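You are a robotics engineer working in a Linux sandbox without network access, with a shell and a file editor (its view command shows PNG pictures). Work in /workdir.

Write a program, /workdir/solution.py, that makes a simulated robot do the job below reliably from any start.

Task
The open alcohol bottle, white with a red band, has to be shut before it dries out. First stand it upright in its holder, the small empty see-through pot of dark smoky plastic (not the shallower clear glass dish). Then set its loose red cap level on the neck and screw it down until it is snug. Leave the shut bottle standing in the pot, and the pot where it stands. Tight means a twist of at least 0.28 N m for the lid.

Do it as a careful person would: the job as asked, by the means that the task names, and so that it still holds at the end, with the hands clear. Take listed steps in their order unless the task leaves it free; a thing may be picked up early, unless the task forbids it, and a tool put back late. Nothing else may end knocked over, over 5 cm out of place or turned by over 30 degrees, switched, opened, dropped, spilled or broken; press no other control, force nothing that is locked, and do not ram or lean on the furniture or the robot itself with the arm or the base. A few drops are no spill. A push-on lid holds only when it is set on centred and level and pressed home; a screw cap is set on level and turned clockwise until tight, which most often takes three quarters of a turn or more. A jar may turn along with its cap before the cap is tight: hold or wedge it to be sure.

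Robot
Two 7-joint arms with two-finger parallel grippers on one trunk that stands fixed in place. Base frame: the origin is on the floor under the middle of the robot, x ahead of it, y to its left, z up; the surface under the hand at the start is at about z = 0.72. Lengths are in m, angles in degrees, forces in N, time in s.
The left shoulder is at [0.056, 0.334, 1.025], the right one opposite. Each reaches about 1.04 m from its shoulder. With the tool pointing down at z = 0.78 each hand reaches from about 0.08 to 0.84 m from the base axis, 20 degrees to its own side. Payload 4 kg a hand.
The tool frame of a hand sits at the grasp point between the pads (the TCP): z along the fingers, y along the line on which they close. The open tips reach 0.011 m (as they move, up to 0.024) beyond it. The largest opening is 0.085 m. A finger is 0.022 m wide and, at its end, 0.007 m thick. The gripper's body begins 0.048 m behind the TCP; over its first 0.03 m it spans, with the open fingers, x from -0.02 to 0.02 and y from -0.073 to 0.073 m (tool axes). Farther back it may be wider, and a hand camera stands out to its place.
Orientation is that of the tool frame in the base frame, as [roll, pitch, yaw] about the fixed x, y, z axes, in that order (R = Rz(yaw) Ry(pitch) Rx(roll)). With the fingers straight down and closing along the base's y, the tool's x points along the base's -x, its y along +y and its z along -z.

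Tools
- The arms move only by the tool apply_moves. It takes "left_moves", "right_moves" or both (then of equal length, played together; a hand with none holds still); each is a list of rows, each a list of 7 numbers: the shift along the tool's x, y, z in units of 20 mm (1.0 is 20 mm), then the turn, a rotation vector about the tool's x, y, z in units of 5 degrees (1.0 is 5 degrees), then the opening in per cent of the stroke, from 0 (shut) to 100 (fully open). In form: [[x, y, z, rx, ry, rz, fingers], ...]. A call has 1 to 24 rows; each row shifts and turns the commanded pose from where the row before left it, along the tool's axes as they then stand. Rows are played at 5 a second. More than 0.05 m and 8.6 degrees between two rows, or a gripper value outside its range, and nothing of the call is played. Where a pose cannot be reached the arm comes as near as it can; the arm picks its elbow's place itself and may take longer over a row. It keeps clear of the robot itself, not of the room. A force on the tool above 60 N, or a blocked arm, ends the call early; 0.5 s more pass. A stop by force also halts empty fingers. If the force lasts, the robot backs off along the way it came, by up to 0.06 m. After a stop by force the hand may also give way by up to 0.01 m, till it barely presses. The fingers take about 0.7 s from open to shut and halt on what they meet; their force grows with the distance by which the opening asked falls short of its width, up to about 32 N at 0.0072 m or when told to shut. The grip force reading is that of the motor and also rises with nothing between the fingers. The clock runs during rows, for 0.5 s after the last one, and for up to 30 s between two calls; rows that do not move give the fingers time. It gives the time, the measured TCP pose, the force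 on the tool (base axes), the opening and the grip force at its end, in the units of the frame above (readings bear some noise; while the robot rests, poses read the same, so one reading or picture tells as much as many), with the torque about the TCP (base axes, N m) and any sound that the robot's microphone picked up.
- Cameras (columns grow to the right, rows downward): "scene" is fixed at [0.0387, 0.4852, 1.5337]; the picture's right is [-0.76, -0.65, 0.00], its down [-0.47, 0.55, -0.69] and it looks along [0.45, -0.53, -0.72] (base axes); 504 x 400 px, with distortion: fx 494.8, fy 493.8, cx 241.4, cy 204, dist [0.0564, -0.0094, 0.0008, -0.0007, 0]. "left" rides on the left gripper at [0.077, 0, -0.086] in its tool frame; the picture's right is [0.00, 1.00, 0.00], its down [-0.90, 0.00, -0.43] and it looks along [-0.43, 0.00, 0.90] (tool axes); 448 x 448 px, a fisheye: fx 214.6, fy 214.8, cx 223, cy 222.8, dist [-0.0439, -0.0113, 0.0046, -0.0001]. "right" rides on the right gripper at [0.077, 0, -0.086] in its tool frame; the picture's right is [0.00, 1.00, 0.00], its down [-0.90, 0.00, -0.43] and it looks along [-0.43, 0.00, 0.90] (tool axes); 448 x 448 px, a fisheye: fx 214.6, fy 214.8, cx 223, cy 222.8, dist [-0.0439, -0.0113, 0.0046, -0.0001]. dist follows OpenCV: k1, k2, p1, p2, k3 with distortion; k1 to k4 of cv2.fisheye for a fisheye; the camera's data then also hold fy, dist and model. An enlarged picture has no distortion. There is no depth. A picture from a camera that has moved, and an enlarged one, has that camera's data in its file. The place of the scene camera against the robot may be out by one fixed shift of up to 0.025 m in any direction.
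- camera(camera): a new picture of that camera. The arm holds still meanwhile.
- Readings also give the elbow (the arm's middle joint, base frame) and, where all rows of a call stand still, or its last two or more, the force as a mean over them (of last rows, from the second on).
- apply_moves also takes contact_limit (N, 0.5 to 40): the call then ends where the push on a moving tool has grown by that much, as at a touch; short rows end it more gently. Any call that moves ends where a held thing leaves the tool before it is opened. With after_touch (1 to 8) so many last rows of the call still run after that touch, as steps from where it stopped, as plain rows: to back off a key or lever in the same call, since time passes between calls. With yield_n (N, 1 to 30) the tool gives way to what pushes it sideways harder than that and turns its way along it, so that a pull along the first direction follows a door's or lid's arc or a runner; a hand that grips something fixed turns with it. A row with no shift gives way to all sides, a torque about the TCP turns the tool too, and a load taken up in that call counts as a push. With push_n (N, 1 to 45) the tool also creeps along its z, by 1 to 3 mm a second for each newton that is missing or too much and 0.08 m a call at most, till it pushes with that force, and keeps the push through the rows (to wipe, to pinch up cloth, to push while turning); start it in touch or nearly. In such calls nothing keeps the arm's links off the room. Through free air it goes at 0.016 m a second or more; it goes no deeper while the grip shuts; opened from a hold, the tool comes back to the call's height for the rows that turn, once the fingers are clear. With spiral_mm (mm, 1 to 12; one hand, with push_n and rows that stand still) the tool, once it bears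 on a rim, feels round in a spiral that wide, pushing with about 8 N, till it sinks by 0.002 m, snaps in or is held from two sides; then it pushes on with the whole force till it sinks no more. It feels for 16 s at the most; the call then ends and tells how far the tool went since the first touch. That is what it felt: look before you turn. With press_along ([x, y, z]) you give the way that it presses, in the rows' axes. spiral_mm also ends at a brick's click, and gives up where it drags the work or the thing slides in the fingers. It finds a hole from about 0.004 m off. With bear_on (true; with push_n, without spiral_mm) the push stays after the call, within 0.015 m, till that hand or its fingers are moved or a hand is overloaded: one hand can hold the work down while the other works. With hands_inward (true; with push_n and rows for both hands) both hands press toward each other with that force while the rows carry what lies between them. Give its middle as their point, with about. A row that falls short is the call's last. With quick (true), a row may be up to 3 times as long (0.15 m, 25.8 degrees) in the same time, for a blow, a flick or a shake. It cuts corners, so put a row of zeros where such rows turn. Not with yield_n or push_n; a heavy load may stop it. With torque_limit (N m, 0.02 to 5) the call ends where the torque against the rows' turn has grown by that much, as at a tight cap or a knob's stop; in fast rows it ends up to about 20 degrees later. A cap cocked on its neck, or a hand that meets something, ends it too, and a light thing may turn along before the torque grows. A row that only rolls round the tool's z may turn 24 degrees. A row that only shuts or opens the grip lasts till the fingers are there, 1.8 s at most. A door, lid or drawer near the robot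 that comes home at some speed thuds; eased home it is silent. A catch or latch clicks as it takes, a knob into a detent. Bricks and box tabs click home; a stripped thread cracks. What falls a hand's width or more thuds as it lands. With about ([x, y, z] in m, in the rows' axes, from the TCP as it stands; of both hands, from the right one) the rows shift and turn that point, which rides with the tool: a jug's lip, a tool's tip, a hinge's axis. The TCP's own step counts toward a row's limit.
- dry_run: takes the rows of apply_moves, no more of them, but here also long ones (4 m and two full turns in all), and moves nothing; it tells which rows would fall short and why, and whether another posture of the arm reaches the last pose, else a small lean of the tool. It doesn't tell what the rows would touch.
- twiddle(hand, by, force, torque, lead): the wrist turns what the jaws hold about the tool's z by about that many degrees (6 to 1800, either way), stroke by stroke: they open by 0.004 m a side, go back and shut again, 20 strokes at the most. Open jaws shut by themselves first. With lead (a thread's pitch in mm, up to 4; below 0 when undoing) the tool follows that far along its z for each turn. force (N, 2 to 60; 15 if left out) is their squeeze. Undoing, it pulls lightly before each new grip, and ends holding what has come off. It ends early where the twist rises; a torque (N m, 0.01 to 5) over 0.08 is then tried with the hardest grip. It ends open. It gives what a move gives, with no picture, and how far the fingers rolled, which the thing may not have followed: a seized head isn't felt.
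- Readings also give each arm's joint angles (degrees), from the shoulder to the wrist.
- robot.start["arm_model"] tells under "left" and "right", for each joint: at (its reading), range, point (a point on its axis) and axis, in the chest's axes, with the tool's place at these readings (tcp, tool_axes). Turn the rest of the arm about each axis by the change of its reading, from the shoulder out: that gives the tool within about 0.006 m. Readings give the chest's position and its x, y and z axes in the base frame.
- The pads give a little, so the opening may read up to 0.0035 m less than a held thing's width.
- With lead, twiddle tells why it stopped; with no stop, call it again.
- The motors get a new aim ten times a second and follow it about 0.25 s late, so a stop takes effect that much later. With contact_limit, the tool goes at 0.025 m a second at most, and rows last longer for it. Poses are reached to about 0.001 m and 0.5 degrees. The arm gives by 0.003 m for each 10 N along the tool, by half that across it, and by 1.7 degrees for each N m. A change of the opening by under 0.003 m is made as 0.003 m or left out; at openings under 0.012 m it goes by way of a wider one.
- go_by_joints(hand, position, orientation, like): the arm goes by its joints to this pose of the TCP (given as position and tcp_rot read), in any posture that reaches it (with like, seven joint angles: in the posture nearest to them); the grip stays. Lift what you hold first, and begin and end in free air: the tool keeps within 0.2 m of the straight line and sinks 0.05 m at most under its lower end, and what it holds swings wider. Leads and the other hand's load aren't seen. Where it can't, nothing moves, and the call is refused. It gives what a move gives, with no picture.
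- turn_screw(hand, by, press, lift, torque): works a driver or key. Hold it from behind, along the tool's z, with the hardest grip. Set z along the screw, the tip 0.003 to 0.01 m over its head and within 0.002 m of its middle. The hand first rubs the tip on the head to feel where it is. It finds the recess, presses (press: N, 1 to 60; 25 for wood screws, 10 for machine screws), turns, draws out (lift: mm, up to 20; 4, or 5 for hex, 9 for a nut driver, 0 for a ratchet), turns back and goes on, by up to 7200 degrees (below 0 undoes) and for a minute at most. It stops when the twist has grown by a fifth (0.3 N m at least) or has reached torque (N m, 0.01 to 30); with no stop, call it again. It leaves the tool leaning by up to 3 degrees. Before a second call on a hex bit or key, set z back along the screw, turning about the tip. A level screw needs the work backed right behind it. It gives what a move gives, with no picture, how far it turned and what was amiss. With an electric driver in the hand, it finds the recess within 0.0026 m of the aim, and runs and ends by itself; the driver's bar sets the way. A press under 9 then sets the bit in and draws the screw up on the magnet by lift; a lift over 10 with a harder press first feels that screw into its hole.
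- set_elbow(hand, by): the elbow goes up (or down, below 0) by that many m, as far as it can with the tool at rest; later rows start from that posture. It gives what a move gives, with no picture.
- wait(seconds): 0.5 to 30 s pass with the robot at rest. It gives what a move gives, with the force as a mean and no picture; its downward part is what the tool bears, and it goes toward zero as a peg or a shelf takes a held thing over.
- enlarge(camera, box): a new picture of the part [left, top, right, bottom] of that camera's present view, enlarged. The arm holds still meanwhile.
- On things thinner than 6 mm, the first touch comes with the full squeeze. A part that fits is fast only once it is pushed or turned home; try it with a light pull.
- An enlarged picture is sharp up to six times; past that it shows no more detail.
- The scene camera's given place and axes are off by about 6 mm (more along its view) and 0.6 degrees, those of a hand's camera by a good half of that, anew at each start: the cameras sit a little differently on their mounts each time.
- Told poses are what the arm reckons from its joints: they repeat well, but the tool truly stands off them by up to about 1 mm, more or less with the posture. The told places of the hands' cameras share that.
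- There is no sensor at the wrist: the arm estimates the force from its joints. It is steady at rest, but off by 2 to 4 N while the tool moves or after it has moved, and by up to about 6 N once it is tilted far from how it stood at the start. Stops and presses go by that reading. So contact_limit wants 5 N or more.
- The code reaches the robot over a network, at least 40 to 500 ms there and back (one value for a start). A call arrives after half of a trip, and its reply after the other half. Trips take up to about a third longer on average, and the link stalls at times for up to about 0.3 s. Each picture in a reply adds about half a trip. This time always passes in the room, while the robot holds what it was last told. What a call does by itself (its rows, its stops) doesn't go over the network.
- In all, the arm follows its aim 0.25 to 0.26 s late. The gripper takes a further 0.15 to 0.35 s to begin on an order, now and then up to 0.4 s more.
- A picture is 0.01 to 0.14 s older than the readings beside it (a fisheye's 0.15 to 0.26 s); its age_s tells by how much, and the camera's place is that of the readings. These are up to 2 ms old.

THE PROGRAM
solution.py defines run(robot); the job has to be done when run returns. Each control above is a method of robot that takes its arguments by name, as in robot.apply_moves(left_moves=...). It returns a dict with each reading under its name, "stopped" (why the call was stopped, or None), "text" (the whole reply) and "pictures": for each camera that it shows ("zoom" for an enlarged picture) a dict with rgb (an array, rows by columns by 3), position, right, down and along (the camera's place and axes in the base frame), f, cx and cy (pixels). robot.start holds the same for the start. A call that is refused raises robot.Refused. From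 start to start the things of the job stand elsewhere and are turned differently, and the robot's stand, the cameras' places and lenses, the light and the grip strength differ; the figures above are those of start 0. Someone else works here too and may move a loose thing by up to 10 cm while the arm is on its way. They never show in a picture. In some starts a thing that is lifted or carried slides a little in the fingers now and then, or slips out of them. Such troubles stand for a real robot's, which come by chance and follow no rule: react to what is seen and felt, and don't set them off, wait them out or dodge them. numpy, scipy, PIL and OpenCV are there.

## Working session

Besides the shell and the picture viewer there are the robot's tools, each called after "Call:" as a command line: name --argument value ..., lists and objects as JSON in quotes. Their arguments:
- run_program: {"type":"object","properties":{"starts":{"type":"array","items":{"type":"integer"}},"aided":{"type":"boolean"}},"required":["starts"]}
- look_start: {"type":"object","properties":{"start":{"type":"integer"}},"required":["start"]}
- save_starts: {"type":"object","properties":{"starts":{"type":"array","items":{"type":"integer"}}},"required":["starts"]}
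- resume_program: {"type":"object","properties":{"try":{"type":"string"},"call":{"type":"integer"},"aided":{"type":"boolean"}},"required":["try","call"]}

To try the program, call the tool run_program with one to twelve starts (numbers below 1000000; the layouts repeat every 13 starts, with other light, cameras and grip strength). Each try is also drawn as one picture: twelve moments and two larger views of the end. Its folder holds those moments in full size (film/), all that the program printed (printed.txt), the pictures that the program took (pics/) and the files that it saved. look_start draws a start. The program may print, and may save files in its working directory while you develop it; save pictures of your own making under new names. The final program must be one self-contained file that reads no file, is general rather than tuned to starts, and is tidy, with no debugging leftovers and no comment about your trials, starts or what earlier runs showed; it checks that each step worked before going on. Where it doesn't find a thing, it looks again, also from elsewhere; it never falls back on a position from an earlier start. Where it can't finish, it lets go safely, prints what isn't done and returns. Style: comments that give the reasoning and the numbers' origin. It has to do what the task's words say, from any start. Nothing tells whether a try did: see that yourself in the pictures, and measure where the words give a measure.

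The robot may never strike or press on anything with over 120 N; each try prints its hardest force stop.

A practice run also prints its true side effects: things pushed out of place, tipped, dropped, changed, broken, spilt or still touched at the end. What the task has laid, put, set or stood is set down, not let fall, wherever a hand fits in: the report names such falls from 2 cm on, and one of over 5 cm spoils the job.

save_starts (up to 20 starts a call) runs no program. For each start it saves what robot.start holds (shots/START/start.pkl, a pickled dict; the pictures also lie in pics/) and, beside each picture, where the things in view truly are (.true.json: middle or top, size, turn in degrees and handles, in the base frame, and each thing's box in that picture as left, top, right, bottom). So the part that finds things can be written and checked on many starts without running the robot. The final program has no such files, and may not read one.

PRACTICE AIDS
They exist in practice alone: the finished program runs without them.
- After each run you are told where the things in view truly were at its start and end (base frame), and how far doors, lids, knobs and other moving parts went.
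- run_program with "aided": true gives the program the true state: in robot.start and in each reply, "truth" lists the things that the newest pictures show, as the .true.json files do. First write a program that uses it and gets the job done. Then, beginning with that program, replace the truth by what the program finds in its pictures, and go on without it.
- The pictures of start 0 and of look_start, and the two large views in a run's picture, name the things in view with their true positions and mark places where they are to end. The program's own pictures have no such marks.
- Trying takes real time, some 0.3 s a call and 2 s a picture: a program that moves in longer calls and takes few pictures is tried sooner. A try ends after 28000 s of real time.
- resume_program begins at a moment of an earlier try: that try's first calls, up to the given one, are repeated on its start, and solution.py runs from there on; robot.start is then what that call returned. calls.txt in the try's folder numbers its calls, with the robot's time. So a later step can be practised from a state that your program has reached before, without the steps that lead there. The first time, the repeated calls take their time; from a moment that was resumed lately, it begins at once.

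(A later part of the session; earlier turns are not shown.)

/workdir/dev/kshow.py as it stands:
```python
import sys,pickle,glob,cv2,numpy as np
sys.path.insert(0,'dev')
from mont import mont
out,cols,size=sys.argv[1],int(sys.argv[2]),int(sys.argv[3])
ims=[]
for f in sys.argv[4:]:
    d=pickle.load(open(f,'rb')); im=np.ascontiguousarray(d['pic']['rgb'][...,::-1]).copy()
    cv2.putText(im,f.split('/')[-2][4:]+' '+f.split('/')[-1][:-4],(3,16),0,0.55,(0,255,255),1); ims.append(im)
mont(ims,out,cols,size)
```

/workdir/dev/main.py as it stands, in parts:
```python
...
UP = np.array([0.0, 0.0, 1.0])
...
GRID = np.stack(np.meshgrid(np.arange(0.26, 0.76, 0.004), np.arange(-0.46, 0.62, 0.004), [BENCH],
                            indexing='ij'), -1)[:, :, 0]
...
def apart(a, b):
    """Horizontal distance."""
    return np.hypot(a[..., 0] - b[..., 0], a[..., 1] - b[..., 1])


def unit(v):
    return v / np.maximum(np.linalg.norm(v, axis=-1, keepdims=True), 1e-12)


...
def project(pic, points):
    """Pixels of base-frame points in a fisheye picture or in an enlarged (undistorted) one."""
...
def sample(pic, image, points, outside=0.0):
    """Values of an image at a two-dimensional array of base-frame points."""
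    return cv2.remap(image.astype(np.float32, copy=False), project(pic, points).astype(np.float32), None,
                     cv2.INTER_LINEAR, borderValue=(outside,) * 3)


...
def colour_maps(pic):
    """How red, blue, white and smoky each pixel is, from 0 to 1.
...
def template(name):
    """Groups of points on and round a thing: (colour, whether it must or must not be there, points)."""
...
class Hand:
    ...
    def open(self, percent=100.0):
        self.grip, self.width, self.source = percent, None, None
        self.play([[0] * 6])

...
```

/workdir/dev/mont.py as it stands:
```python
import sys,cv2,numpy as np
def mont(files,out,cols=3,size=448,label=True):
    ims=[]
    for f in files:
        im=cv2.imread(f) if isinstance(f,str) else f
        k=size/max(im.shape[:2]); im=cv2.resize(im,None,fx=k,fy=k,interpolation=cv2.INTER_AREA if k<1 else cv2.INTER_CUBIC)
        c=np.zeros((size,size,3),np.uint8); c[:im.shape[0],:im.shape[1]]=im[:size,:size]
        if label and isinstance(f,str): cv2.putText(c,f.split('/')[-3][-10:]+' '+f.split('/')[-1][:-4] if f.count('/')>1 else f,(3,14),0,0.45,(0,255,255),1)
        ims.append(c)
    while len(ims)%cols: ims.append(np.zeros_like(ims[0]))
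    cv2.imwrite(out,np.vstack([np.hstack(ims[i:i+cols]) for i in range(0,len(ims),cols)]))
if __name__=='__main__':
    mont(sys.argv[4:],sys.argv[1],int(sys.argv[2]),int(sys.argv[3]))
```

```bash
cd /workdir; cut -c1-230 runs/014_start3/log.txt | head -120
```

```text
   0.0    # candidates bottle p001 ([396.0, -40.0, 720.0])
   0.0    # fit_edges bottle p002 [395.8, -40.7, 720.5] lean 0.8
   0.0    # candidates pot p002 ([432.0, 248.0, 720.0], [736.0, 376.0, 720.0], [756.0, -12.0, 720.0])
   0.0    # fit_pot  p003 [438.3, 247.3, 718.2] lean 0.0
   0.0    # candidates water bottle p003 ([520.0, -112.0, 720.0])
   0.0    # fit_edges water bottle p004 [521.1, -113.8, 718.2] lean 0.7
   0.0    # plan_bottle  p004 (0.042, left, 0, 11.787, 256.951)
   5.3 r stand_bottle>reach_for>park>travel [0.3597, -0.5799, 1.0499] yaw 50.7 F [-0.1, -1.0, -0.1] Mz -0.02 -0.08 op 0.0852 0.0 q [-49, 12, -11, 92, 2, 76, 88] el 1.44   b [0.398, -0.043, 0.794] y168 t0 c [0.42, -0.12, 0.728] y90
   6.3 r stand_bottle>reach_for>park>travel>move [0.3598, -0.5799, 1.05] yaw 50.8 F [-0.2, -1.0, 0.1] Mz -0.02 -0.09 op 0.0852 0.0 q [-49, 12, -11, 92, 2, 76, 88] el 1.44   b [0.398, -0.043, 0.794] y168 t0 c [0.42, -0.12, 0.728] y
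   9.7 l stand_bottle>reach_for>calibrate>travel [0.396, -0.0411, 0.9896] yaw -168.4 F [-1.0, -0.3, 0.5] Mz 0.04 -0.16 op 0.0852 0.1 q [52, 29, 6, 79, -3, 73, 123] el 1.39   b [0.398, -0.043, 0.794] y168 t0 c [0.42, -0.12, 0.728] 
  11.3 l stand_bottle>reach_for>calibrate>travel>move [0.3953, -0.0405, 0.9204] yaw -167.9 F [-0.6, 0.6, 0.7] Mz 0.16 -0.16 op 0.0852 0.1 q [51, 32, 5, 87, -3, 61, 123] el 1.38   b [0.398, -0.043, 0.794] y168 t0 c [0.42, -0.12, 0.
  12.2 l stand_bottle>reach_for>calibrate>move [0.396, -0.0412, 0.92] yaw -168.4 F [-0.6, 0.1, 0.2] Mz 0.05 -0.16 op 0.0852 0.0 q [51, 32, 5, 87, -3, 61, 123] el 1.38   b [0.398, -0.043, 0.794] y168 t0 c [0.42, -0.12, 0.728] y90 t
  12.2    # candidates bottle p005 ([396.0, -44.0, 720.0])
  12.2    # fit_edges bottle p006 [397.8, -43.3, 717.5] lean 0.1
  17.4 l stand_bottle>reach_for>calibrate>move [0.3957, -0.0407, 0.9197] yaw -48.2 F [-0.6, 0.4, 0.7] Mz 0.18 -0.08 op 0.0852 0.1 q [69, 35, 36, 87, -22, 65, 19] el 1.37   b [0.398, -0.043, 0.794] y168 t0 c [0.42, -0.12, 0.728] y9
  17.4    # candidates bottle p007 ([400.0, -44.0, 720.0])
  17.4    # fit_edges bottle p008 [400.4, -42.5, 718.5] lean 0.3
  22.5 l stand_bottle>reach_for>calibrate>move [0.3958, -0.0406, 0.9201] yaw 72.0 F [0.5, 0.4, 0.3] Mz 0.1 -0.01 op 0.0852 0.0 q [84, 45, 66, 88, -42, 74, -85] el 1.32   b [0.398, -0.043, 0.794] y168 t0 c [0.42, -0.12, 0.728] y90 
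  22.5    # candidates bottle p009 ([400.0, -40.0, 720.0])
  22.5    # fit_edges bottle p010 [398.8, -40.9, 718.4] lean 0.4
  22.5    # behind_smoke  p010 False
  22.5    # calibrate [-1.2, 0.8, -1.8] p010 None
  22.5    # plan_bottle  p010 (0.042, left, 0, 11.944, 256.951)
  24.3 l stand_bottle>reach_for>open [0.396, -0.0407, 0.9203] yaw 71.8 F [0.5, 0.6, 0.3] Mz 0.1 0.0 op 0.0852 0.0 q [84, 45, 66, 88, -42, 74, -85] el 1.32   b [0.398, -0.043, 0.794] y168 t0 c [0.42, -0.12, 0.728] y90 t0 p [0.439, 
  25.8 l stand_bottle>reach_for>travel>rise>move [0.396, -0.0409, 0.99] yaw 71.9 F [0.3, -0.4, -0.2] Mz -0.02 0.0 op 0.0852 0.0 q [84, 41, 69, 81, -38, 83, -88] el 1.34   b [0.398, -0.043, 0.794] y168 t0 c [0.42, -0.12, 0.728] y90
  37.5 l stand_bottle>reach_for>travel [0.3988, -0.0424, 0.9897] yaw -168.0 F [0.4, -0.8, 0.3] Mz 0.19 -0.08 op 0.0852 0.0 q [51, 29, 5, 78, -3, 73, 123] el 1.39   b [0.398, -0.043, 0.794] y168 t0 c [0.42, -0.12, 0.728] y90 t0 p [
  39.0 l stand_bottle>reach_for>travel>move [0.3997, -0.0421, 0.92] yaw -167.9 F [0.1, 0.0, 1.7] Mz 0.36 -0.13 op 0.0852 0.1 q [51, 32, 6, 86, -3, 61, 123] el 1.38   b [0.398, -0.043, 0.794] y168 t0 c [0.42, -0.12, 0.728] y90 t0 p
  39.0    # candidates bottle p011 ([400.0, -44.0, 720.0])
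  39.0    # fit_edges bottle p012 [398.5, -42.1, 720.4] lean 0.2
  39.0    # candidates water bottle p012 ()
  39.0    # candidates pot p012 ([440.0, 248.0, 720.0], [460.0, 288.0, 720.0], [708.0, 472.0, 720.0])
  39.0    # fit_pot  p013 [441.3, 247.0, 718.8] lean 0.0
  45.2 l stand_bottle>take>lower>move [0.3972, -0.0427, 0.8237] yaw -168.4 F [-0.1, -0.7, 0.4] Mz 0.24 -0.2 op 0.0852 0.1 q [51, 40, 5, 92, -5, 48, 125] el 1.34   b [0.398, -0.043, 0.794] y168 t0 c [0.42, -0.12, 0.728] y90 t0 p [0
  47.4 l stand_bottle>take>shut_on [0.3973, -0.0425, 0.8243] yaw -168.5 F [0.1, -0.5, 0.5] Mz 0.16 -0.2 op 0.05 22.7 q [51, 40, 5, 92, -5, 48, 125] el 1.35   b [0.398, -0.042, 0.794] y168 t0 c [0.42, -0.12, 0.728] y90 t0 p [0.439,
  49.7 l stand_bottle>move [0.3971, -0.043, 0.8831] yaw -168.0 F [0.7, -1.1, -1.7] Mz 0.11 -0.2 op 0.05 22.7 q [51, 35, 5, 89, -4, 56, 123] el 1.37   b [0.398, -0.043, 0.853] y169 t0 c [0.42, -0.12, 0.728] y90 t0 p [0.439, 0.247, 
  49.7    # fit_edges bottle p015 [399.3, -42.1, 776.5] lean 0.2
  56.0 l stand_bottle>move [0.4128, 0.2388, 0.8844] yaw -93.9 F [0.0, -0.8, -0.9] Mz 0.14 -0.07 op 0.05 22.8 q [35, 21, 26, 117, -13, 45, 94] el 1.42   b [0.413, 0.24, 0.854] y-117 t0 c [0.42, -0.12, 0.728] y90 t0 p [0.439, 0.247,
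  58.1 l stand_bottle>move [0.4175, 0.3209, 0.8853] yaw -72.8 F [-0.3, -0.6, -0.7] Mz 0.16 -0.07 op 0.05 22.6 q [27, 21, 34, 118, -16, 45, 89] el 1.42   b [0.417, 0.322, 0.855] y-96 t0 c [0.42, -0.12, 0.728] y90 t0 p [0.439, 0.247
  58.1    # fit_edges bottle p017 [418.5, 324.0, 778.2] lean 0.1
  58.1    # candidates pot p018 ([440.0, 248.0, 720.0], [260.0, 136.0, 720.0], [336.0, 484.0, 720.0])
  58.1    # fit_pot  p019 [439.5, 248.7, 719.0] lean 0.0
  60.8 l stand_bottle>move [0.4175, 0.3208, 0.8855] yaw -72.9 F [-0.2, -0.5, -0.7] Mz 0.13 -0.07 op 0.05 22.3 q [27, 21, 34, 118, -16, 45, 89] el 1.42   b [0.417, 0.322, 0.855] y-96 t0 c [0.42, -0.12, 0.728] y90 t0 p [0.439, 0.247
  63.5 l stand_bottle>align>move [0.4386, 0.2455, 0.8858] yaw -72.9 F [-0.8, 0.4, -1.4] Mz 0.2 -0.05 op 0.05 22.9 q [37, 25, 33, 112, -18, 49, 78] el 1.40   b [0.438, 0.246, 0.855] y-96 t1 c [0.42, -0.12, 0.728] y90 t0 p [0.439, 0
  63.5    # fit_edges bottle p021 [438.0, 249.6, 779.1] lean 0.7
  65.1 l stand_bottle>align>move [0.4405, 0.2447, 0.8853] yaw -72.9 F [-0.5, -0.1, -1.4] Mz 0.01 -0.04 op 0.05 23.1 q [37, 24, 33, 112, -18, 48, 78] el 1.41   b [0.44, 0.246, 0.855] y-96 t0 c [0.42, -0.12, 0.728] y90 t0 p [0.439, 
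  65.1    # fit_edges bottle p023 [441.1, 248.1, 778.9] lean 0.0
  66.8 l stand_bottle>align>move [0.4379, 0.2454, 0.8859] yaw -72.9 F [-0.5, -0.5, -1.7] Mz 0.09 -0.04 op 0.05 22.9 q [37, 24, 33, 113, -18, 48, 78] el 1.41   b [0.437, 0.246, 0.855] y-96 t0 c [0.42, -0.12, 0.728] y90 t0 p [0.439,
  66.8    # fit_edges bottle p025 [439.1, 248.5, 779.5] lean 0.1
  71.0 l stand_bottle>lower>move [0.4387, 0.2458, 0.8286] yaw -73.3 F [0.7, -1.5, 1.6] Mz 0.1 -0.05 op 0.05 22.7 q [33, 31, 29, 116, -23, 39, 84] el 1.38 STOP stopped in row 13 (left hand): the force on the tool changed by as much
  72.6 l stand_bottle>open [0.4387, 0.2458, 0.8286] yaw -73.4 F [0.9, -1.4, 1.2] Mz 0.11 -0.05 op 0.0852 0.0 q [33, 31, 29, 116, -23, 39, 84] el 1.38   b [0.437, 0.247, 0.798] y-96 t0 c [0.42, -0.12, 0.728] y90 t0 p [0.439, 0.247,
  74.3 l stand_bottle>rise>move [0.4379, 0.2461, 0.9206] yaw -73.3 F [-0.4, -1.0, 0.5] Mz -0.12 -0.03 op 0.0852 0.1 q [38, 21, 34, 109, -14, 54, 76] el 1.42   b [0.437, 0.247, 0.798] y-96 t0 c [0.42, -0.12, 0.728] y90 t0 p [0.439,
  74.3    # candidates bottle p026 ([440.0, 248.0, 720.0])
  74.3    # fit_edges bottle p027 [439.1, 254.1, 723.0] lean 2.6
  74.3    # behind_smoke  p027 False
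  76.0 l clear_hands>open [0.438, 0.246, 0.92] yaw -73.3 F [-0.4, -0.9, 0.6] Mz -0.13 -0.03 op 0.0852 0.0 q [38, 21, 34, 109, -14, 54, 76] el 1.42   b [0.437, 0.247, 0.798] y-96 t0 c [0.42, -0.12, 0.728] y90 t0 p [0.439, 0.247, 0.
  77.5 l clear_hands>rise>move [0.4377, 0.2451, 0.9908] yaw -73.4 F [0.3, -0.1, -0.9] Mz 0.08 -0.03 op 0.0852 0.1 q [42, 15, 37, 102, -10, 66, 72] el 1.43   b [0.437, 0.247, 0.798] y-96 t0 c [0.42, -0.12, 0.728] y90 t0 p [0.439, 0
  78.5 r clear_hands>open [0.3597, -0.5799, 1.05] yaw 50.8 F [-0.8, 0.7, -0.1] Mz 0.11 -0.03 op 0.0852 0.0 q [-49, 12, -11, 92, 2, 76, 88] el 1.44   b [0.437, 0.247, 0.798] y-96 t0 c [0.42, -0.12, 0.728] y90 t0 p [0.439, 0.247, 0.
  78.5    # candidates pot p028 ([340.0, -172.0, 720.0], [280.0, -252.0, 720.0], [440.0, 244.0, 720.0])
  78.5    # fit_pot  p029 None
  78.5    # fit_pot  p030 None
  78.5    # fit_pot  p031 [433.6, 263.9, 715.3] lean 0.0
  78.5    # plan_bottle  p031 (0.042, left, 0, 122.961, 259.219)
  78.5    # calibrate [-1.2, 0.8, -1.8] p031 None
  78.5    # plan_bottle  p031 (0.042, left, 0, 122.961, 259.219)
  81.7 l stand_bottle>reach_for>open [0.4378, 0.2452, 0.9903] yaw -73.4 F [0.2, 0.1, -1.3] Mz 0.1 -0.04 op 0.0852 0.1 q [41, 16, 37, 102, -10, 66, 72] el 1.43   b [0.437, 0.247, 0.798] y-96 t0 c [0.42, -0.12, 0.728] y90 t0 p [0.43
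  84.6 l stand_bottle>reach_for>travel [0.4397, 0.2542, 0.9897] yaw -57.3 F [-0.2, -0.3, 0.3] Mz -0.08 0.02 op 0.0852 0.1 q [5, 14, -7, 101, 2, 65, 44] el 1.43   b [0.437, 0.247, 0.798] y-96 t0 c [0.42, -0.12, 0.728] y90 t0 p [0.4
  86.2 l stand_bottle>reach_for>travel>move [0.4385, 0.2544, 0.9206] yaw -56.8 F [0.5, 0.5, 1.0] Mz 0.05 0.02 op 0.0852 0.1 q [5, 20, -7, 108, 3, 52, 43] el 1.42   b [0.437, 0.247, 0.798] y-96 t0 c [0.42, -0.12, 0.728] y90 t0 p [0
  86.2    # candidates bottle p032 ([440.0, 248.0, 720.0])
  86.2    # fit_edges bottle p033 [437.8, 251.5, 723.0] lean 1.5
  86.2    # candidates water bottle p033 ()
  86.2    # candidates pot p033 ([304.0, -336.0, 720.0], [476.0, 456.0, 720.0], [480.0, 504.0, 720.0])
  86.2    # fit_pot  p034 None
  86.2    # fit_pot  p035 None
  86.2    # fit_pot  p036 None
  86.2    # candidates bottle p037 ([440.0, 248.0, 720.0])
  86.2    # fit_edges bottle p038 [437.7, 251.6, 723.0] lean 1.5
  86.2    # behind_smoke  p038 False
  94.2 l stand_bottle>take>lower>move [0.4382, 0.2519, 0.8235] yaw -56.8 F [-1.1, -0.2, 6.0] Mz 0.11 0.03 op 0.0852 0.1 q [8, 30, -6, 116, 6, 35, 40] el 1.39   b [0.437, 0.247, 0.798] y-96 t0 c [0.42, -0.12, 0.728] y90 t0 p [0.439
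  96.3 l stand_bottle>take>shut_on [0.4386, 0.2515, 0.824] yaw -56.9 F [-0.2, 0.2, 6.6] Mz 0.1 0.1 op 0.0496 23.6 q [7, 30, -6, 115, 6, 36, 40] el 1.39   b [0.44, 0.248, 0.798] y-97 t1 c [0.42, -0.12, 0.728] y90 t0 p [0.44, 0.248,
  98.7 l stand_bottle>move [0.4374, 0.2515, 0.8809] yaw -56.9 F [0.6, -0.2, -0.9] Mz 0.07 0.1 op 0.0496 24.0 q [6, 23, -8, 112, 4, 45, 41] el 1.41   b [0.439, 0.248, 0.855] y-97 t1 c [0.42, -0.12, 0.728] y90 t0 p [0.44, 0.248, 0.7
  98.7    # fit_edges bottle p040 [441.1, 250.1, 779.0] lean 0.7
 104.1 l stand_bottle>move [0.4192, 0.1888, 0.8805] yaw 78.6 F [-0.2, -0.1, -0.7] Mz 0.18 0.08 op 0.0496 23.1 q [40, 24, 26, 113, -14, 46, -86] el 1.41   b [0.419, 0.192, 0.854] y38 t1 c [0.42, -0.12, 0.728] y90 t0 p [0.44, 0.248,
 104.1    # fit_edges bottle p042 [418.6, 194.1, 778.6] lean 0.6
 104.1    # candidates pot p043 ([440.0, 252.0, 720.0], [688.0, -460.0, 720.0], [700.0, -232.0, 720.0])
 104.1    # fit_pot  p044 [440.5, 248.7, 719.0] lean 0.0
 106.8 l stand_bottle>move [0.4196, 0.188, 0.8811] yaw 79.5 F [-1.1, 0.3, -0.7] Mz 0.24 0.08 op 0.0496 23.2 q [41, 24, 26, 113, -14, 46, -87] el 1.41   b [0.42, 0.192, 0.855] y39 t1 c [0.42, -0.12, 0.728] y90 t0 p [0.44, 0.248, 0.
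 109.1 l stand_bottle>align>move [0.4411, 0.2434, 0.8813] yaw 79.6 F [0.2, -0.6, -2.4] Mz 0.22 0.08 op 0.0496 23.2 q [32, 24, 26, 112, -14, 47, -78] el 1.41   b [0.441, 0.247, 0.855] y39 t1 c [0.42, -0.12, 0.728] y90 t0 p [0.44, 0
 109.1    # fit_edges bottle p046 [440.6, 248.5, 779.3] lean 0.7
 113.4 l stand_bottle>lower>move [0.4409, 0.2431, 0.8241] yaw 79.0 F [-1.6, 0.4, 2.5] Mz 0.19 0.08 op 0.0496 23.0 q [29, 31, 23, 116, -19, 37, -73] el 1.39 STOP stopped in row 13 (left hand): the force on the tool changed by as mu
 114.7 l stand_bottle>open [0.4409, 0.2431, 0.8241] yaw 79.0 F [-1.5, 0.2, 1.9] Mz 0.18 0.07 op 0.0852 0.0 q [29, 31, 23, 116, -19, 37, -73] el 1.39   b [0.441, 0.247, 0.798] y39 t0 c [0.42, -0.12, 0.728] y90 t0 p [0.44, 0.248, 0.
 116.4 l stand_bottle>rise>move [0.4405, 0.2431, 0.9206] yaw 79.0 F [0.3, -0.3, 0.2] Mz 0.09 0.05 op 0.0852 0.0 q [34, 20, 28, 109, -12, 54, -80] el 1.42   b [0.441, 0.247, 0.798] y39 t0 c [0.42, -0.12, 0.728] y90 t0 p [0.44, 0.24
 116.4    # candidates bottle p047 ([440.0, 248.0, 720.0])
 116.4    # fit_edges bottle p048 [437.8, 244.8, 722.6] lean 2.0
 116.4    # behind_smoke  p048 False
 118.1 l clear_hands>open [0.4405, 0.243, 0.9201] yaw 79.0 F [0.3, -0.2, 0.2] Mz 0.08 0.05 op 0.0852 0.1 q [34, 21, 28, 109, -12, 54, -80] el 1.42   b [0.441, 0.247, 0.798] y39 t0 c [0.42, -0.12, 0.728] y90 t0 p [0.44, 0.248, 0.74
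 119.7 l clear_hands>rise>move [0.4409, 0.2432, 0.9908] yaw 79.0 F [0.6, 0.6, -0.1] Mz 0.11 0.03 op 0.0852 0.1 q [35, 15, 29, 101, -8, 66, -83] el 1.43   b [0.441, 0.247, 0.798] y39 t0 c [0.42, -0.12, 0.728] y90 t0 p [0.44, 0.248,
 120.6 r clear_hands>open [0.3597, -0.58, 1.05] yaw 50.8 F [-1.5, 0.2, -0.1] Mz 0.12 0.03 op 0.0852 0.0 q [-49, 12, -11, 92, 2, 76, 88] el 1.44   b [0.441, 0.247, 0.798] y39 t0 c [0.42, -0.12, 0.728] y90 t0 p [0.44, 0.248, 0.745] 
 120.6    # candidates pot p049 ([700.0, 572.0, 720.0], [672.0, -288.0, 720.0], [592.0, -248.0, 720.0])
 120.6    # fit_pot  p050 None
 120.6    # fit_pot  p051 None
 120.6    # fit_pot  p052 None
 120.6    # candidates pot p053 ([384.0, 48.0, 720.0], [276.0, 420.0, 720.0], [284.0, 272.0, 720.0])
 120.6    # fit_pot  p054 None
 120.6    # fit_pot  p055 None
 120.6    # fit_pot  p056 None
 130.3 l stand_bottle>survey>views>travel [0.3997, 0.2501, 1.0396] yaw -23.9 F [0.8, 0.1, 0.0] Mz 0.04 0.15 op 0.0852 0.0 q [5, 7, -9, 100, 1, 73, 10] el 1.44   b [0.441, 0.247, 0.798] y39 t0 c [0.42, -0.12, 0.728] y90 t0 p [0.44,
 131.2 l stand_bottle>survey>views>travel>move [0.4005, 0.2496, 1.0403] yaw -23.9 F [0.1, -0.2, -0.6] Mz 0.06 0.15 op 0.0852 0.0 q [6, 7, -9, 100, 2, 73, 9] el 1.44   b [0.441, 0.247, 0.798] y39 t0 c [0.42, -0.12, 0.728] y90 t0 p 
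 131.2    # candidates pot p057 ([440.0, -460.0, 720.0], [556.0, -356.0, 720.0], [440.0, -420.0, 720.0])
 131.2    # fit_pot  p058 None
 131.2    # fit_pot  p059 None
 131.2    # fit_pot  p060 None
 138.2 l stand_bottle>survey>views>park>travel [0.3597, 0.5801, 1.0498] yaw -50.8 F [-0.1, -0.4, 0.7] Mz 0.03 0.11 op 0.0852 0.0 q [-45, 12, -6, 92, 1, 76, 90] el 1.44   b [0.441, 0.247, 0.798] y39 t0 c [0.42, -0.12, 0.728] y90 t0
 139.2 l stand_bottle>survey>views>park>travel>move [0.3598, 0.58, 1.0499] yaw -50.9 F [0.0, -0.4, 0.5] Mz 0.04 0.11 op 0.0852 0.1 q [-45, 12, -6, 92, 1, 76, 90] el 1.44   b [0.441, 0.247, 0.798] y39 t0 c [0.42, -0.12, 0.728] y90 
 144.0 r stand_bottle>survey>views>travel [0.3999, -0.2, 1.0401] yaw 31.6 F [-0.6, 0.3, 0.2] Mz 0.15 0.06 op 0.0852 0.1 q [11, 9, -11, 98, 2, 73, 9] el 1.44   b [0.441, 0.247, 0.798] y39 t0 c [0.42, -0.12, 0.728] y90 t0 p [0.44, 0
 145.0 r stand_bottle>survey>views>travel>move [0.4001, -0.2002, 1.0401] yaw 31.6 F [-0.6, 0.3, 0.1] Mz 0.16 0.06 op 0.0852 0.1 q [11, 9, -11, 98, 2, 73, 9] el 1.44   b [0.441, 0.247, 0.798] y39 t0 c [0.42, -0.12, 0.728] y90 t0 p 
 145.0    # candidates pot p061 ([444.0, 224.0, 720.0], [272.0, -88.0, 720.0], [436.0, 264.0, 720.0])
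 145.0    # fit_pot  p062 [445.1, 224.3, 709.0] lean 0.0
 145.0    # plan_bottle  p062 (0.042, left, 0, 181.566, 253.957)
 150.9 r stand_bottle>reach_for>park>travel [0.3598, -0.5797, 1.0501] yaw 50.6 F [-0.8, -0.3, -0.1] Mz 0.17 -0.19 op 0.0852 0.0 q [-46, 12, -7, 92, 1, 76, 89] el 1.44   b [0.441, 0.247, 0.798] y39 t0 c [0.42, -0.12, 0.728] y90 t0 
 151.8 r stand_bottle>reach_for>park>travel>move [0.3603, -0.5802, 1.0494] yaw 51.0 F [0.0, 0.4, -1.0] Mz 0.17 -0.19 op 0.0852 0.1 q [-46, 12, -7, 92, 2, 76, 89] el 1.44   b [0.441, 0.247, 0.798] y39 t0 c [0.42, -0.12, 0.728] y90 
```

```bash
cd /workdir; python3 dev/kshow.py view/a.png 3 448 runs/014_start5/p023.pkl runs/014_start5/p024.pkl runs/014_start5/p034.pkl runs/014_start3/p026.pkl runs/014_start3/p027.pkl runs/014_start3/p031.pkl; grep -n '#' runs/014_start3/log.txt | tail -n +75 | head -60
```

```text
127: 160.6    # fit_edges bottle p064 [436.5, 251.4, 722.5] lean 2.3
128: 160.6    # candidates water bottle p064 ()
129: 160.6    # candidates pot p064 ([728.0, 492.0, 720.0], [416.0, -120.0, 720.0], [568.0, -208.0, 720.0])
130: 160.6    # fit_pot  p065 None
131: 160.6    # fit_pot  p066 None
132: 160.6    # fit_pot  p067 None
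136: 172.7    # fit_edges bottle p069 [440.2, 252.9, 781.0] lean 1.2
138: 176.3    # fit_edges bottle p071 [426.8, 154.0, 778.5] lean 1.2
139: 176.3    # candidates pot p072 ([444.0, 244.0, 720.0], [568.0, -248.0, 720.0], [476.0, -48.0, 720.0])
140: 176.3    # fit_pot  p073 [441.2, 249.6, 719.0] lean 0.0
142: 182.9    # fit_edges bottle p075 [417.7, 321.1, 777.8] lean 1.4
143: 182.9    # candidates pot p076 ([444.0, 248.0, 720.0], [348.0, 492.0, 720.0], [324.0, 540.0, 720.0])
144: 182.9    # fit_pot  p077 [440.5, 250.2, 719.0] lean 0.0
147: 188.2    # fit_edges bottle p079 [440.6, 251.5, 778.6] lean 1.2
151: 195.6    # candidates bottle p080 ()
155: 199.4    # candidates bottle p081 ()
156: 199.4    # candidates bottle p082 ()
159: 207.3    # candidates bottle p083 ([500.0, -188.0, 720.0])
160: 207.3    # fit_edges bottle p084 None
165: 226.0    # candidates bottle p085 ([448.0, 268.0, 720.0])
166: 226.0    # fit_edges bottle p086 [446.7, 247.4, 733.2] lean 0.5
167: 226.0    # plan_bottle  p086 (0.042, left, 0, 257.234, 107.442)
170: 235.7    # calibrate [-1.2, 0.8, -1.8] p086 None
171: 235.7    # plan_bottle  p086 (0.042, left, 0, 257.234, 107.442)
175: 248.2    # candidates bottle p087 ()
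177: 250.1    # candidates bottle p088 ()
178: 250.1    # candidates bottle p089 ()
181: 254.9    # candidates bottle p090 ([500.0, -188.0, 720.0])
182: 254.9    # fit_edges bottle p091 None
187: 273.4    # candidates bottle p092 ([448.0, 268.0, 720.0])
188: 273.4    # fit_edges bottle p093 [445.1, 246.6, 733.2] lean 0.2
189: 273.4    # plan_bottle  p093 (0.042, left, 0, 257.070, 107.442)
192: 283.2    # calibrate [-1.2, 0.8, -1.8] p093 None
193: 283.2    # plan_bottle  p093 (0.042, left, 0, 257.070, 107.442)
197: 295.7    # candidates bottle p094 ()
199: 297.7    # candidates bottle p095 ()
200: 297.7    # candidates bottle p096 ()
203: 302.4    # candidates bottle p097 ([500.0, -188.0, 720.0])
204: 302.4    # fit_edges bottle p098 None
209: 321.0    # candidates bottle p099 ([444.0, 268.0, 720.0])
210: 321.0    # fit_edges bottle p100 [446.3, 247.6, 732.4] lean 0.6
211: 321.0    # plan_bottle  p100 (0.042, left, 0, 257.254, 107.442)
214: 330.8    # calibrate [-1.2, 0.8, -1.8] p100 None
215: 330.8    # plan_bottle  p100 (0.042, left, 0, 257.254, 107.442)
219: 343.3    # candidates bottle p101 ()
221: 345.2    # candidates bottle p102 ()
222: 345.2    # candidates bottle p103 ()
225: 349.9    # candidates bottle p104 ([500.0, -188.0, 720.0])
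226: 349.9    # fit_edges bottle p105 None
231: 368.4    # candidates bottle p106 ([444.0, 268.0, 720.0])
232: 368.4    # fit_edges bottle p107 [445.6, 246.9, 733.7] lean 0.3
233: 368.4    # plan_bottle  p107 (0.042, left, 0, 257.134, 107.442)
236: 378.2    # calibrate [-1.2, 0.8, -1.8] p107 None
237: 378.2    # plan_bottle  p107 (0.042, left, 0, 257.134, 107.442)
241: 390.7    # candidates bottle p108 ()
```

View /workdir/view/a.png

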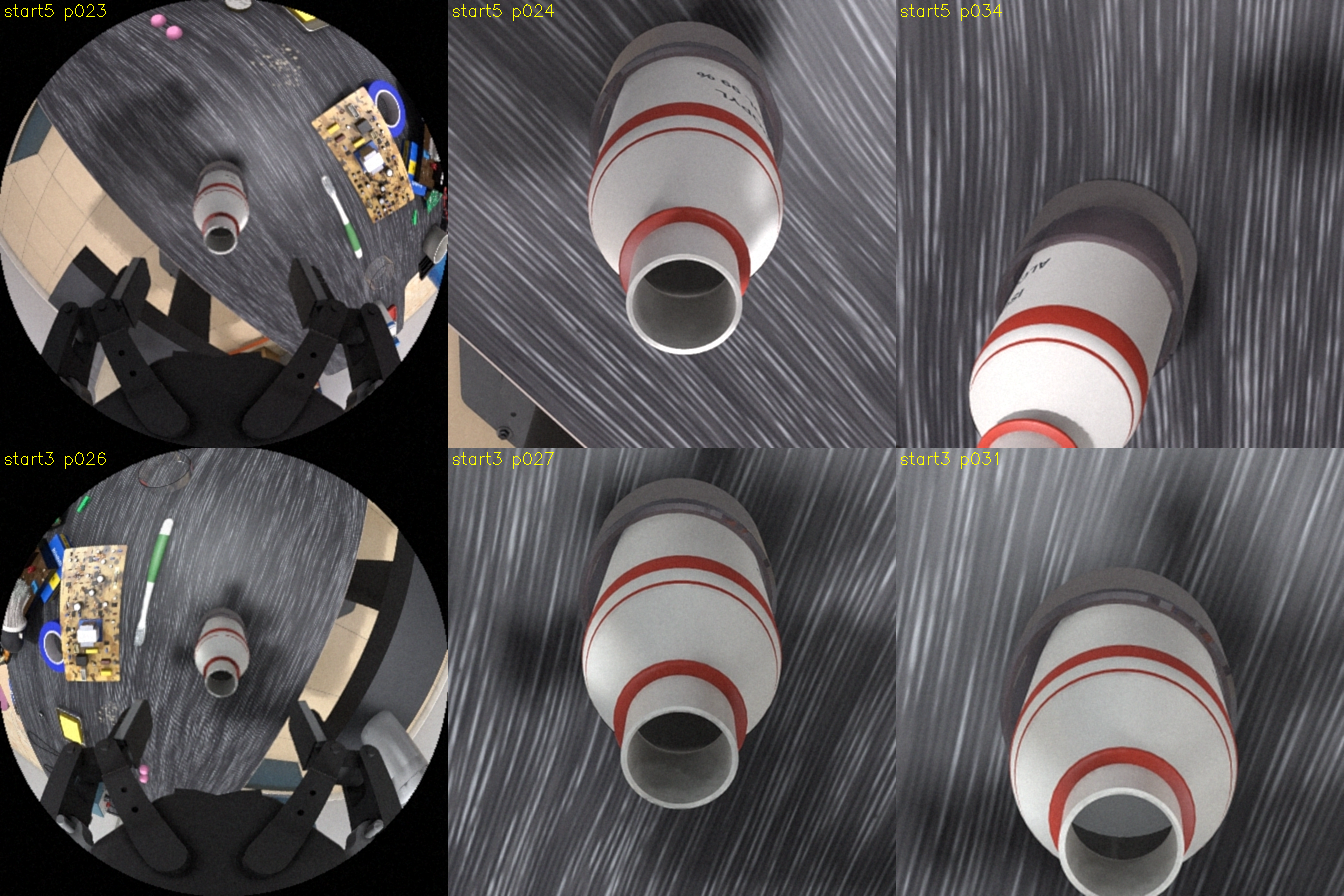

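```bash
cd /workdir; python3 dev/kshow.py view/a.png 3 448 runs/014_start3/p079.pkl runs/014_start3/p080.pkl runs/014_start3/p081.pkl runs/014_start3/p085.pkl runs/014_start3/p086.pkl runs/014_start3/p087.pkl; sed -n 133,156p runs/014_start3/log.txt | cut -c1-330
```

```text
 167.9 l stand_bottle>take>lower>move [0.4374, 0.2531, 0.8238] yaw 1.4 F [0.1, 0.2, 0.8] Mz 0.33 0.02 op 0.0852 0.2 q [6, 30, -7, 116, 6, 35, -19] el 1.39   b [0.441, 0.247, 0.798] y39 t0 c [0.42, -0.12, 0.728] y90 t0 p [0.44, 0.248, 0.745] y-30 t0
 170.3 l stand_bottle>take>shut_on [0.4375, 0.2528, 0.8243] yaw 1.8 F [-0.1, -0.4, 0.8] Mz 0.16 0.02 op 0.05 22.4 q [6, 30, -7, 116, 6, 35, -19] el 1.39   b [0.44, 0.252, 0.798] y40 t1 c [0.42, -0.12, 0.728] y90 t0 p [0.44, 0.249, 0.745] y-29 t0
 172.7 l stand_bottle>move [0.4374, 0.2525, 0.8834] yaw 1.3 F [0.5, -0.1, -1.9] Mz -0.02 0.01 op 0.05 22.2 q [5, 23, -8, 112, 4, 46, -17] el 1.41   b [0.44, 0.252, 0.857] y39 t1 c [0.42, -0.12, 0.728] y90 t0 p [0.44, 0.249, 0.745] y-29 t0
 172.7    # fit_edges bottle p069 [440.2, 252.9, 781.0] lean 1.2
 176.3 l stand_bottle>move [0.4248, 0.1502, 0.8802] yaw 74.1 F [-0.3, 0.5, -0.8] Mz 0.13 0.0 op 0.05 22.0 q [33, 25, 10, 109, -5, 47, -95] el 1.41   b [0.425, 0.153, 0.854] y112 t1 c [0.42, -0.12, 0.728] y90 t0 p [0.44, 0.249, 0.745] y-29 t0
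 176.3    # fit_edges bottle p071 [426.8, 154.0, 778.5] lean 1.2
 176.3    # candidates pot p072 ([444.0, 244.0, 720.0], [568.0, -248.0, 720.0], [476.0, -48.0, 720.0])
 176.3    # fit_pot  p073 [441.2, 249.6, 719.0] lean 0.0
 182.9 l stand_bottle>move [0.4181, 0.3235, 0.8793] yaw -72.5 F [-0.2, -0.1, -1.1] Mz 0.02 -0.06 op 0.05 22.0 q [-19, 23, -26, 116, 14, 44, 58] el 1.41   b [0.418, 0.32, 0.853] y-35 t1 c [0.42, -0.12, 0.728] y90 t0 p [0.44, 0.249, 0.745] y-29 t0
 182.9    # fit_edges bottle p075 [417.7, 321.1, 777.8] lean 1.4
 182.9    # candidates pot p076 ([444.0, 248.0, 720.0], [348.0, 492.0, 720.0], [324.0, 540.0, 720.0])
 182.9    # fit_pot  p077 [440.5, 250.2, 719.0] lean 0.0
 185.5 l stand_bottle>move [0.4173, 0.3228, 0.8807] yaw -72.4 F [-1.1, -0.6, -0.6] Mz 0.05 -0.06 op 0.05 21.5 q [-19, 22, -26, 116, 13, 44, 58] el 1.42   b [0.418, 0.32, 0.855] y-35 t1 c [0.42, -0.12, 0.728] y90 t0 p [0.44, 0.249, 0.745] y-29 t0
 188.2 l stand_bottle>align>move [0.4405, 0.2523, 0.8806] yaw -72.8 F [0.7, 1.2, -1.3] Mz 0.14 -0.07 op 0.05 22.1 q [-7, 26, -25, 111, 15, 47, 46] el 1.40   b [0.441, 0.249, 0.855] y-35 t1 c [0.42, -0.12, 0.728] y90 t0 p [0.44, 0.249, 0.745] y-29 t0
 188.2    # fit_edges bottle p079 [440.6, 251.5, 778.6] lean 1.2
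 192.4 l stand_bottle>lower>move [0.4406, 0.2524, 0.8242] yaw -72.8 F [0.1, 0.1, -0.3] Mz 0.15 -0.06 op 0.05 22.1 q [-4, 32, -22, 115, 19, 37, 43] el 1.38 STOP stopped in row 13 (left hand): the force on the tool changed by as much as   b [0.441, 0.249, 0.798] y-35 t1 c [0.42, -0.12, 0.728] y90 t0 p [0.44, 0.249, 0.745] y-29 t0
 193.9 l stand_bottle>open [0.4411, 0.2516, 0.8241] yaw -72.8 F [0.0, 0.3, -0.3] Mz 0.25 -0.06 op 0.0852 0.1 q [-4, 32, -22, 115, 19, 37, 43] el 1.38   b [0.441, 0.249, 0.798] y-34 t0 c [0.42, -0.12, 0.728] y90 t0 p [0.44, 0.249, 0.745] y-29 t0
 195.6 l stand_bottle>rise>move [0.4406, 0.2524, 0.9204] yaw -72.8 F [-0.1, 0.0, -0.4] Mz 0.05 -0.08 op 0.0852 0.1 q [-9, 22, -27, 108, 12, 53, 49] el 1.42   b [0.441, 0.249, 0.798] y-34 t0 c [0.42, -0.12, 0.728] y90 t0 p [0.44, 0.249, 0.745] y-29 t0
 195.6    # candidates bottle p080 ()
 197.0 l clear_hands>open [0.4403, 0.2523, 0.92] yaw -72.8 F [-0.2, 0.1, -0.3] Mz 0.06 -0.08 op 0.0852 0.0 q [-8, 22, -27, 108, 12, 53, 49] el 1.42   b [0.441, 0.249, 0.798] y-34 t0 c [0.42, -0.12, 0.728] y90 t0 p [0.44, 0.249, 0.745] y-29 t0
 198.5 l clear_hands>rise>move [0.4407, 0.2528, 0.9905] yaw -72.8 F [-0.4, -0.6, -0.1] Mz 0.0 -0.09 op 0.0852 0.0 q [-10, 17, -28, 100, 8, 66, 53] el 1.43   b [0.441, 0.249, 0.798] y-34 t0 c [0.42, -0.12, 0.728] y90 t0 p [0.44, 0.249, 0.745] y-29 t0
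 199.4 r clear_hands>open [0.3599, -0.5804, 1.0494] yaw 50.9 F [-0.6, 0.2, 0.2] Mz 0.03 -0.09 op 0.0852 0.0 q [-46, 12, -7, 92, 2, 76, 89] el 1.44   b [0.441, 0.249, 0.798] y-34 t0 c [0.42, -0.12, 0.728] y90 t0 p [0.44, 0.249, 0.745] y-29 t0
 199.4    # candidates bottle p081 ()
 199.4    # candidates bottle p082 ()
```

View /workdir/view/a.png

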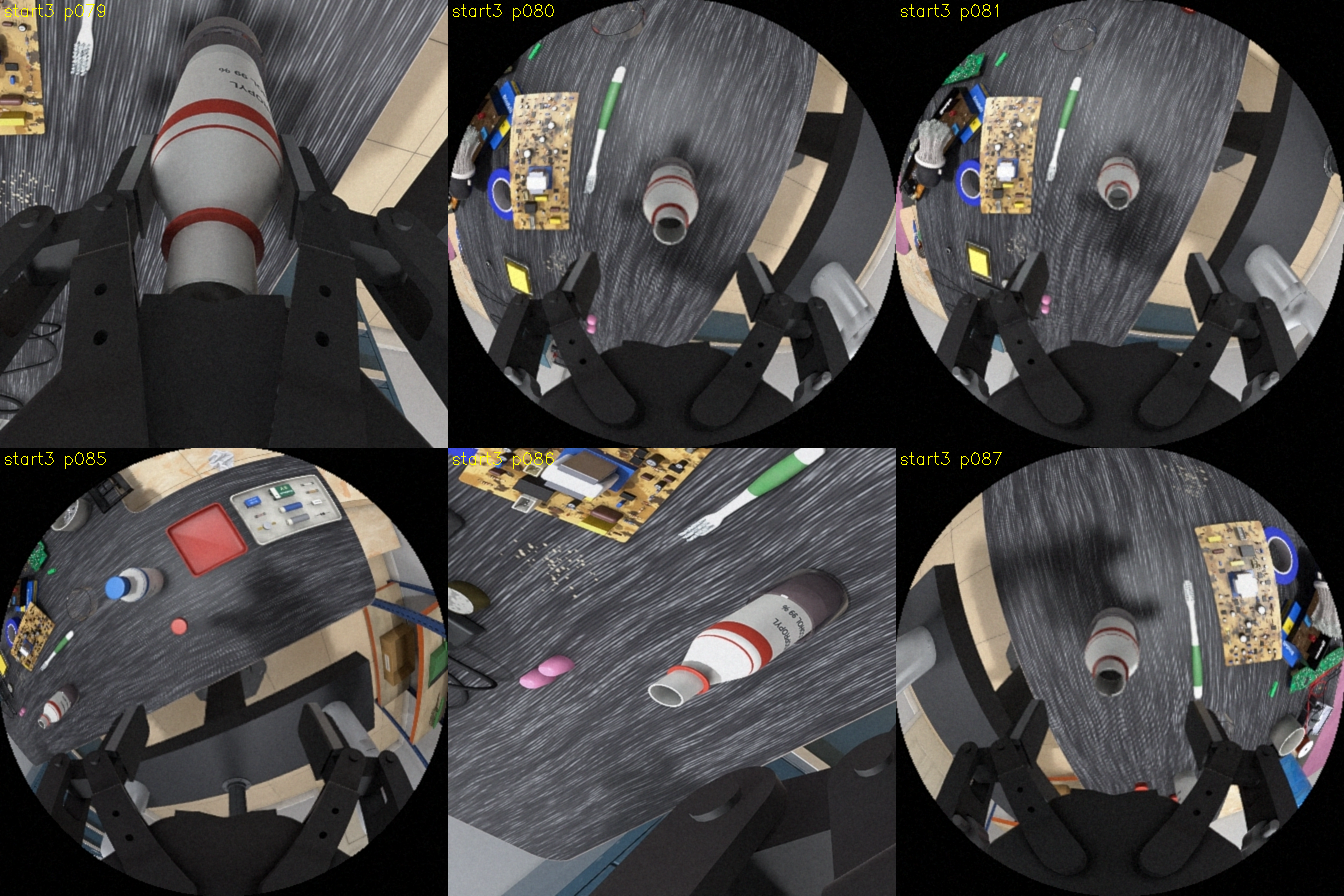

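```bash
cd /workdir; cat > dev/q1.py <<'E'
import sys,pickle,glob,numpy as np
sys.path.insert(0,'dev')
from main import *
for f in sorted(glob.glob('runs/014_*/p*.pkl')):
    d=pickle.load(open(f,'rb')); pic=d['pic']
    if pic.get('model')!='fisheye': continue
    b=np.array(d['truth']['bottle']['centre'])
    if b[2]>0.81: continue
    maps=colour_maps(pic)
    G=GRID[apart(GRID,b)<0.012][None]
    toward = unit((pic['position'] - G) * [1, 1, 0]); across = np.cross(UP, toward)
    sh=[np.mean([sample(pic, maps[colour], G + u * toward + v * across + z * UP) for u, v, z in points], 0)[0] for colour,w,points in template('bottle')]
    s=np.prod(sh,0); i=s.argmax()
    uv=project(pic,b)
    print(f[9:], 'dist %.2f'%np.linalg.norm(pic['position']-b), uv.round(), 'score %.2f'%s[i], np.round([x[i] for x in sh],2))
E
python3 dev/q1.py
```

```text
start3/p001.pkl dist 0.40 [ 95. 120.] score 0.83 [0.85 0.97 1.  ]
start3/p005.pkl dist 0.23 [221. 202.] score 0.65 [0.65 1.   1.  ]
start3/p007.pkl dist 0.22 [223. 198.] score 0.32 [0.39 0.8  1.  ]
start3/p009.pkl dist 0.23 [225. 204.] score 0.50 [0.53 0.94 1.  ]
start3/p011.pkl dist 0.23 [221. 197.] score 0.30 [0.33 0.91 1.  ]
start3/p026.pkl dist 0.22 [224. 201.] score 0.63 [0.63 0.99 1.  ]
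start3/p028.pkl dist 0.29 [223. 184.] score 0.25 [0.27 0.94 1.  ]
start3/p032.pkl dist 0.22 [228. 196.] score 0.49 [0.5  0.99 1.  ]
start3/p037.pkl dist 0.22 [228. 196.] score 0.49 [0.5  0.98 1.  ]
start3/p047.pkl dist 0.22 [222. 199.] score 0.52 [0.53 0.98 1.  ]
start3/p049.pkl dist 0.29 [222. 182.] score 0.12 [0.14 0.86 1.  ]
start3/p053.pkl dist 0.84 [ 63. -21.] score 0.00 [0. 0. 0.]
start3/p057.pkl dist 0.33 [215. 151.] score 0.01 [0.01 0.92 1.  ]
start3/p061.pkl dist 0.52 [49. 72.] score 0.00 [0.   0.42 0.  ]
start3/p063.pkl dist 0.22 [221. 199.] score 0.30 [0.35 0.86 1.  ]
start3/p080.pkl dist 0.22 [224. 197.] score 0.30 [0.37 0.8  1.  ]
start3/p081.pkl dist 0.29 [223. 181.] score 0.16 [0.19 0.84 1.  ]
start3/p082.pkl dist 0.84 [ 62. -21.] score 0.00 [0. 0. 0.]
start3/p083.pkl dist 0.33 [239. 155.] score 0.01 [0.01 0.88 0.86]
start3/p085.pkl dist 0.59 [ 59. 258.] score 0.61 [0.64 0.96 1.  ]
start3/p087.pkl dist 0.22 [217. 202.] score 0.30 [0.3  0.99 1.  ]
start3/p088.pkl dist 0.29 [218. 185.] score 0.13 [0.13 0.98 1.  ]
start3/p089.pkl dist 0.84 [ 62. -20.] score 0.00 [0. 0. 0.]
start3/p090.pkl dist 0.33 [239. 157.] score 0.00 [0.   0.66 0.92]
start3/p092.pkl dist 0.59 [ 60. 259.] score 0.57 [0.61 0.94 1.  ]
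start3/p094.pkl dist 0.22 [219. 201.] score 0.24 [0.25 0.96 1.  ]
start3/p095.pkl dist 0.29 [220. 184.] score 0.11 [0.14 0.78 1.  ]
start3/p096.pkl dist 0.84 [ 61. -20.] score 0.00 [0. 0. 0.]
start3/p097.pkl dist 0.33 [239. 155.] score 0.00 [0.   1.   0.81]
start3/p099.pkl dist 0.59 [ 60. 258.] score 0.64 [0.68 0.94 1.  ]
start3/p101.pkl dist 0.22 [217. 202.] score 0.25 [0.26 0.98 1.  ]
start3/p102.pkl dist 0.29 [219. 184.] score 0.12 [0.15 0.79 1.  ]
start3/p103.pkl dist 0.84 [ 63. -20.] score 0.00 [0. 0. 0.]
start3/p104.pkl dist 0.33 [240. 157.] score 0.01 [0.01 0.88 0.86]
start3/p106.pkl dist 0.59 [ 60. 258.] score 0.61 [0.63 0.97 1.  ]
start3/p108.pkl dist 0.22 [218. 201.] score 0.24 [0.29 0.85 1.  ]
start5/p001.pkl dist 0.40 [ 75. 115.] score 0.96 [0.97 0.98 1.  ]
start5/p005.pkl dist 0.23 [226. 205.] score 0.56 [0.56 1.   1.  ]
start5/p007.pkl dist 0.23 [219. 202.] score 0.46 [0.47 0.97 1.  ]
start5/p009.pkl dist 0.22 [225. 198.] score 0.36 [0.47 0.77 0.99]
start5/p011.pkl dist 0.23 [219. 205.] score 0.74 [0.74 1.   1.  ]
start5/p023.pkl dist 0.22 [222. 203.] score 0.58 [0.6  0.97 1.  ]
start5/p025.pkl dist 0.29 [222. 184.] score 0.21 [0.22 0.99 1.  ]
start5/p029.pkl dist 0.96 [-1000. -1000.] score 0.00 [0. 0. 0.]
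start5/p033.pkl dist 0.39 [171. 244.] score 0.89 [0.89 1.   1.  ]
start5/p035.pkl dist 0.22 [213. 199.] score 0.44 [0.49 0.91 1.  ]
start5/p052.pkl dist 0.22 [221. 197.] score 0.40 [0.45 0.9  1.  ]
start5/p054.pkl dist 0.29 [221. 180.] score 0.23 [0.25 0.92 1.  ]
start5/p058.pkl dist 0.96 [-1000. -1000.] score 0.00 [0. 0. 0.]
start5/p062.pkl dist 0.37 [130. 170.] score 0.66 [0.66 1.   1.  ]
start5/p066.pkl dist 0.63 [33. 53.] score 0.00 [0. 0. 0.]
start5/p070.pkl dist 0.45 [70. 93.] score 0.89 [0.89 1.   1.  ]
start5/p072.pkl dist 0.22 [215. 198.] score 0.40 [0.41 0.97 1.  ]
start5/p077.pkl dist 0.22 [215. 198.] score 0.40 [0.42 0.97 1.  ]
start5/p087.pkl dist 0.22 [220. 196.] score 0.40 [0.47 0.85 1.  ]
start5/p089.pkl dist 0.29 [221. 180.] score 0.21 [0.22 0.95 1.  ]
start5/p093.pkl dist 0.97 [-1000. -1000.] score 0.00 [0. 0. 0.]
start5/p097.pkl dist 0.34 [179.  92.] score 0.26 [0.27 0.98 1.  ]
start5/p101.pkl dist 0.70 [ 37. 263.] score 0.89 [0.89 1.   1.  ]
start5/p103.pkl dist 0.22 [226. 198.] score 0.26 [0.3  0.86 1.  ]
start5/p104.pkl dist 0.29 [225. 180.] score 0.11 [0.15 0.75 1.  ]
start5/p105.pkl dist 0.97 [-1000. -1000.] score 0.00 [0. 0. 0.]
start5/p106.pkl dist 0.34 [180.  90.] score 0.28 [0.29 0.98 1.  ]
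start5/p107.pkl dist 0.70 [ 37. 262.] score 0.88 [0.88 1.   1.  ]
start5/p109.pkl dist 0.22 [222. 209.] score 0.34 [0.41 0.84 1.  ]
start5/p112.pkl dist 0.22 [222. 209.] score 0.38 [0.43 0.88 1.  ]
start5/p122.pkl dist 0.22 [218. 208.] score 0.53 [0.56 0.94 1.  ]
```

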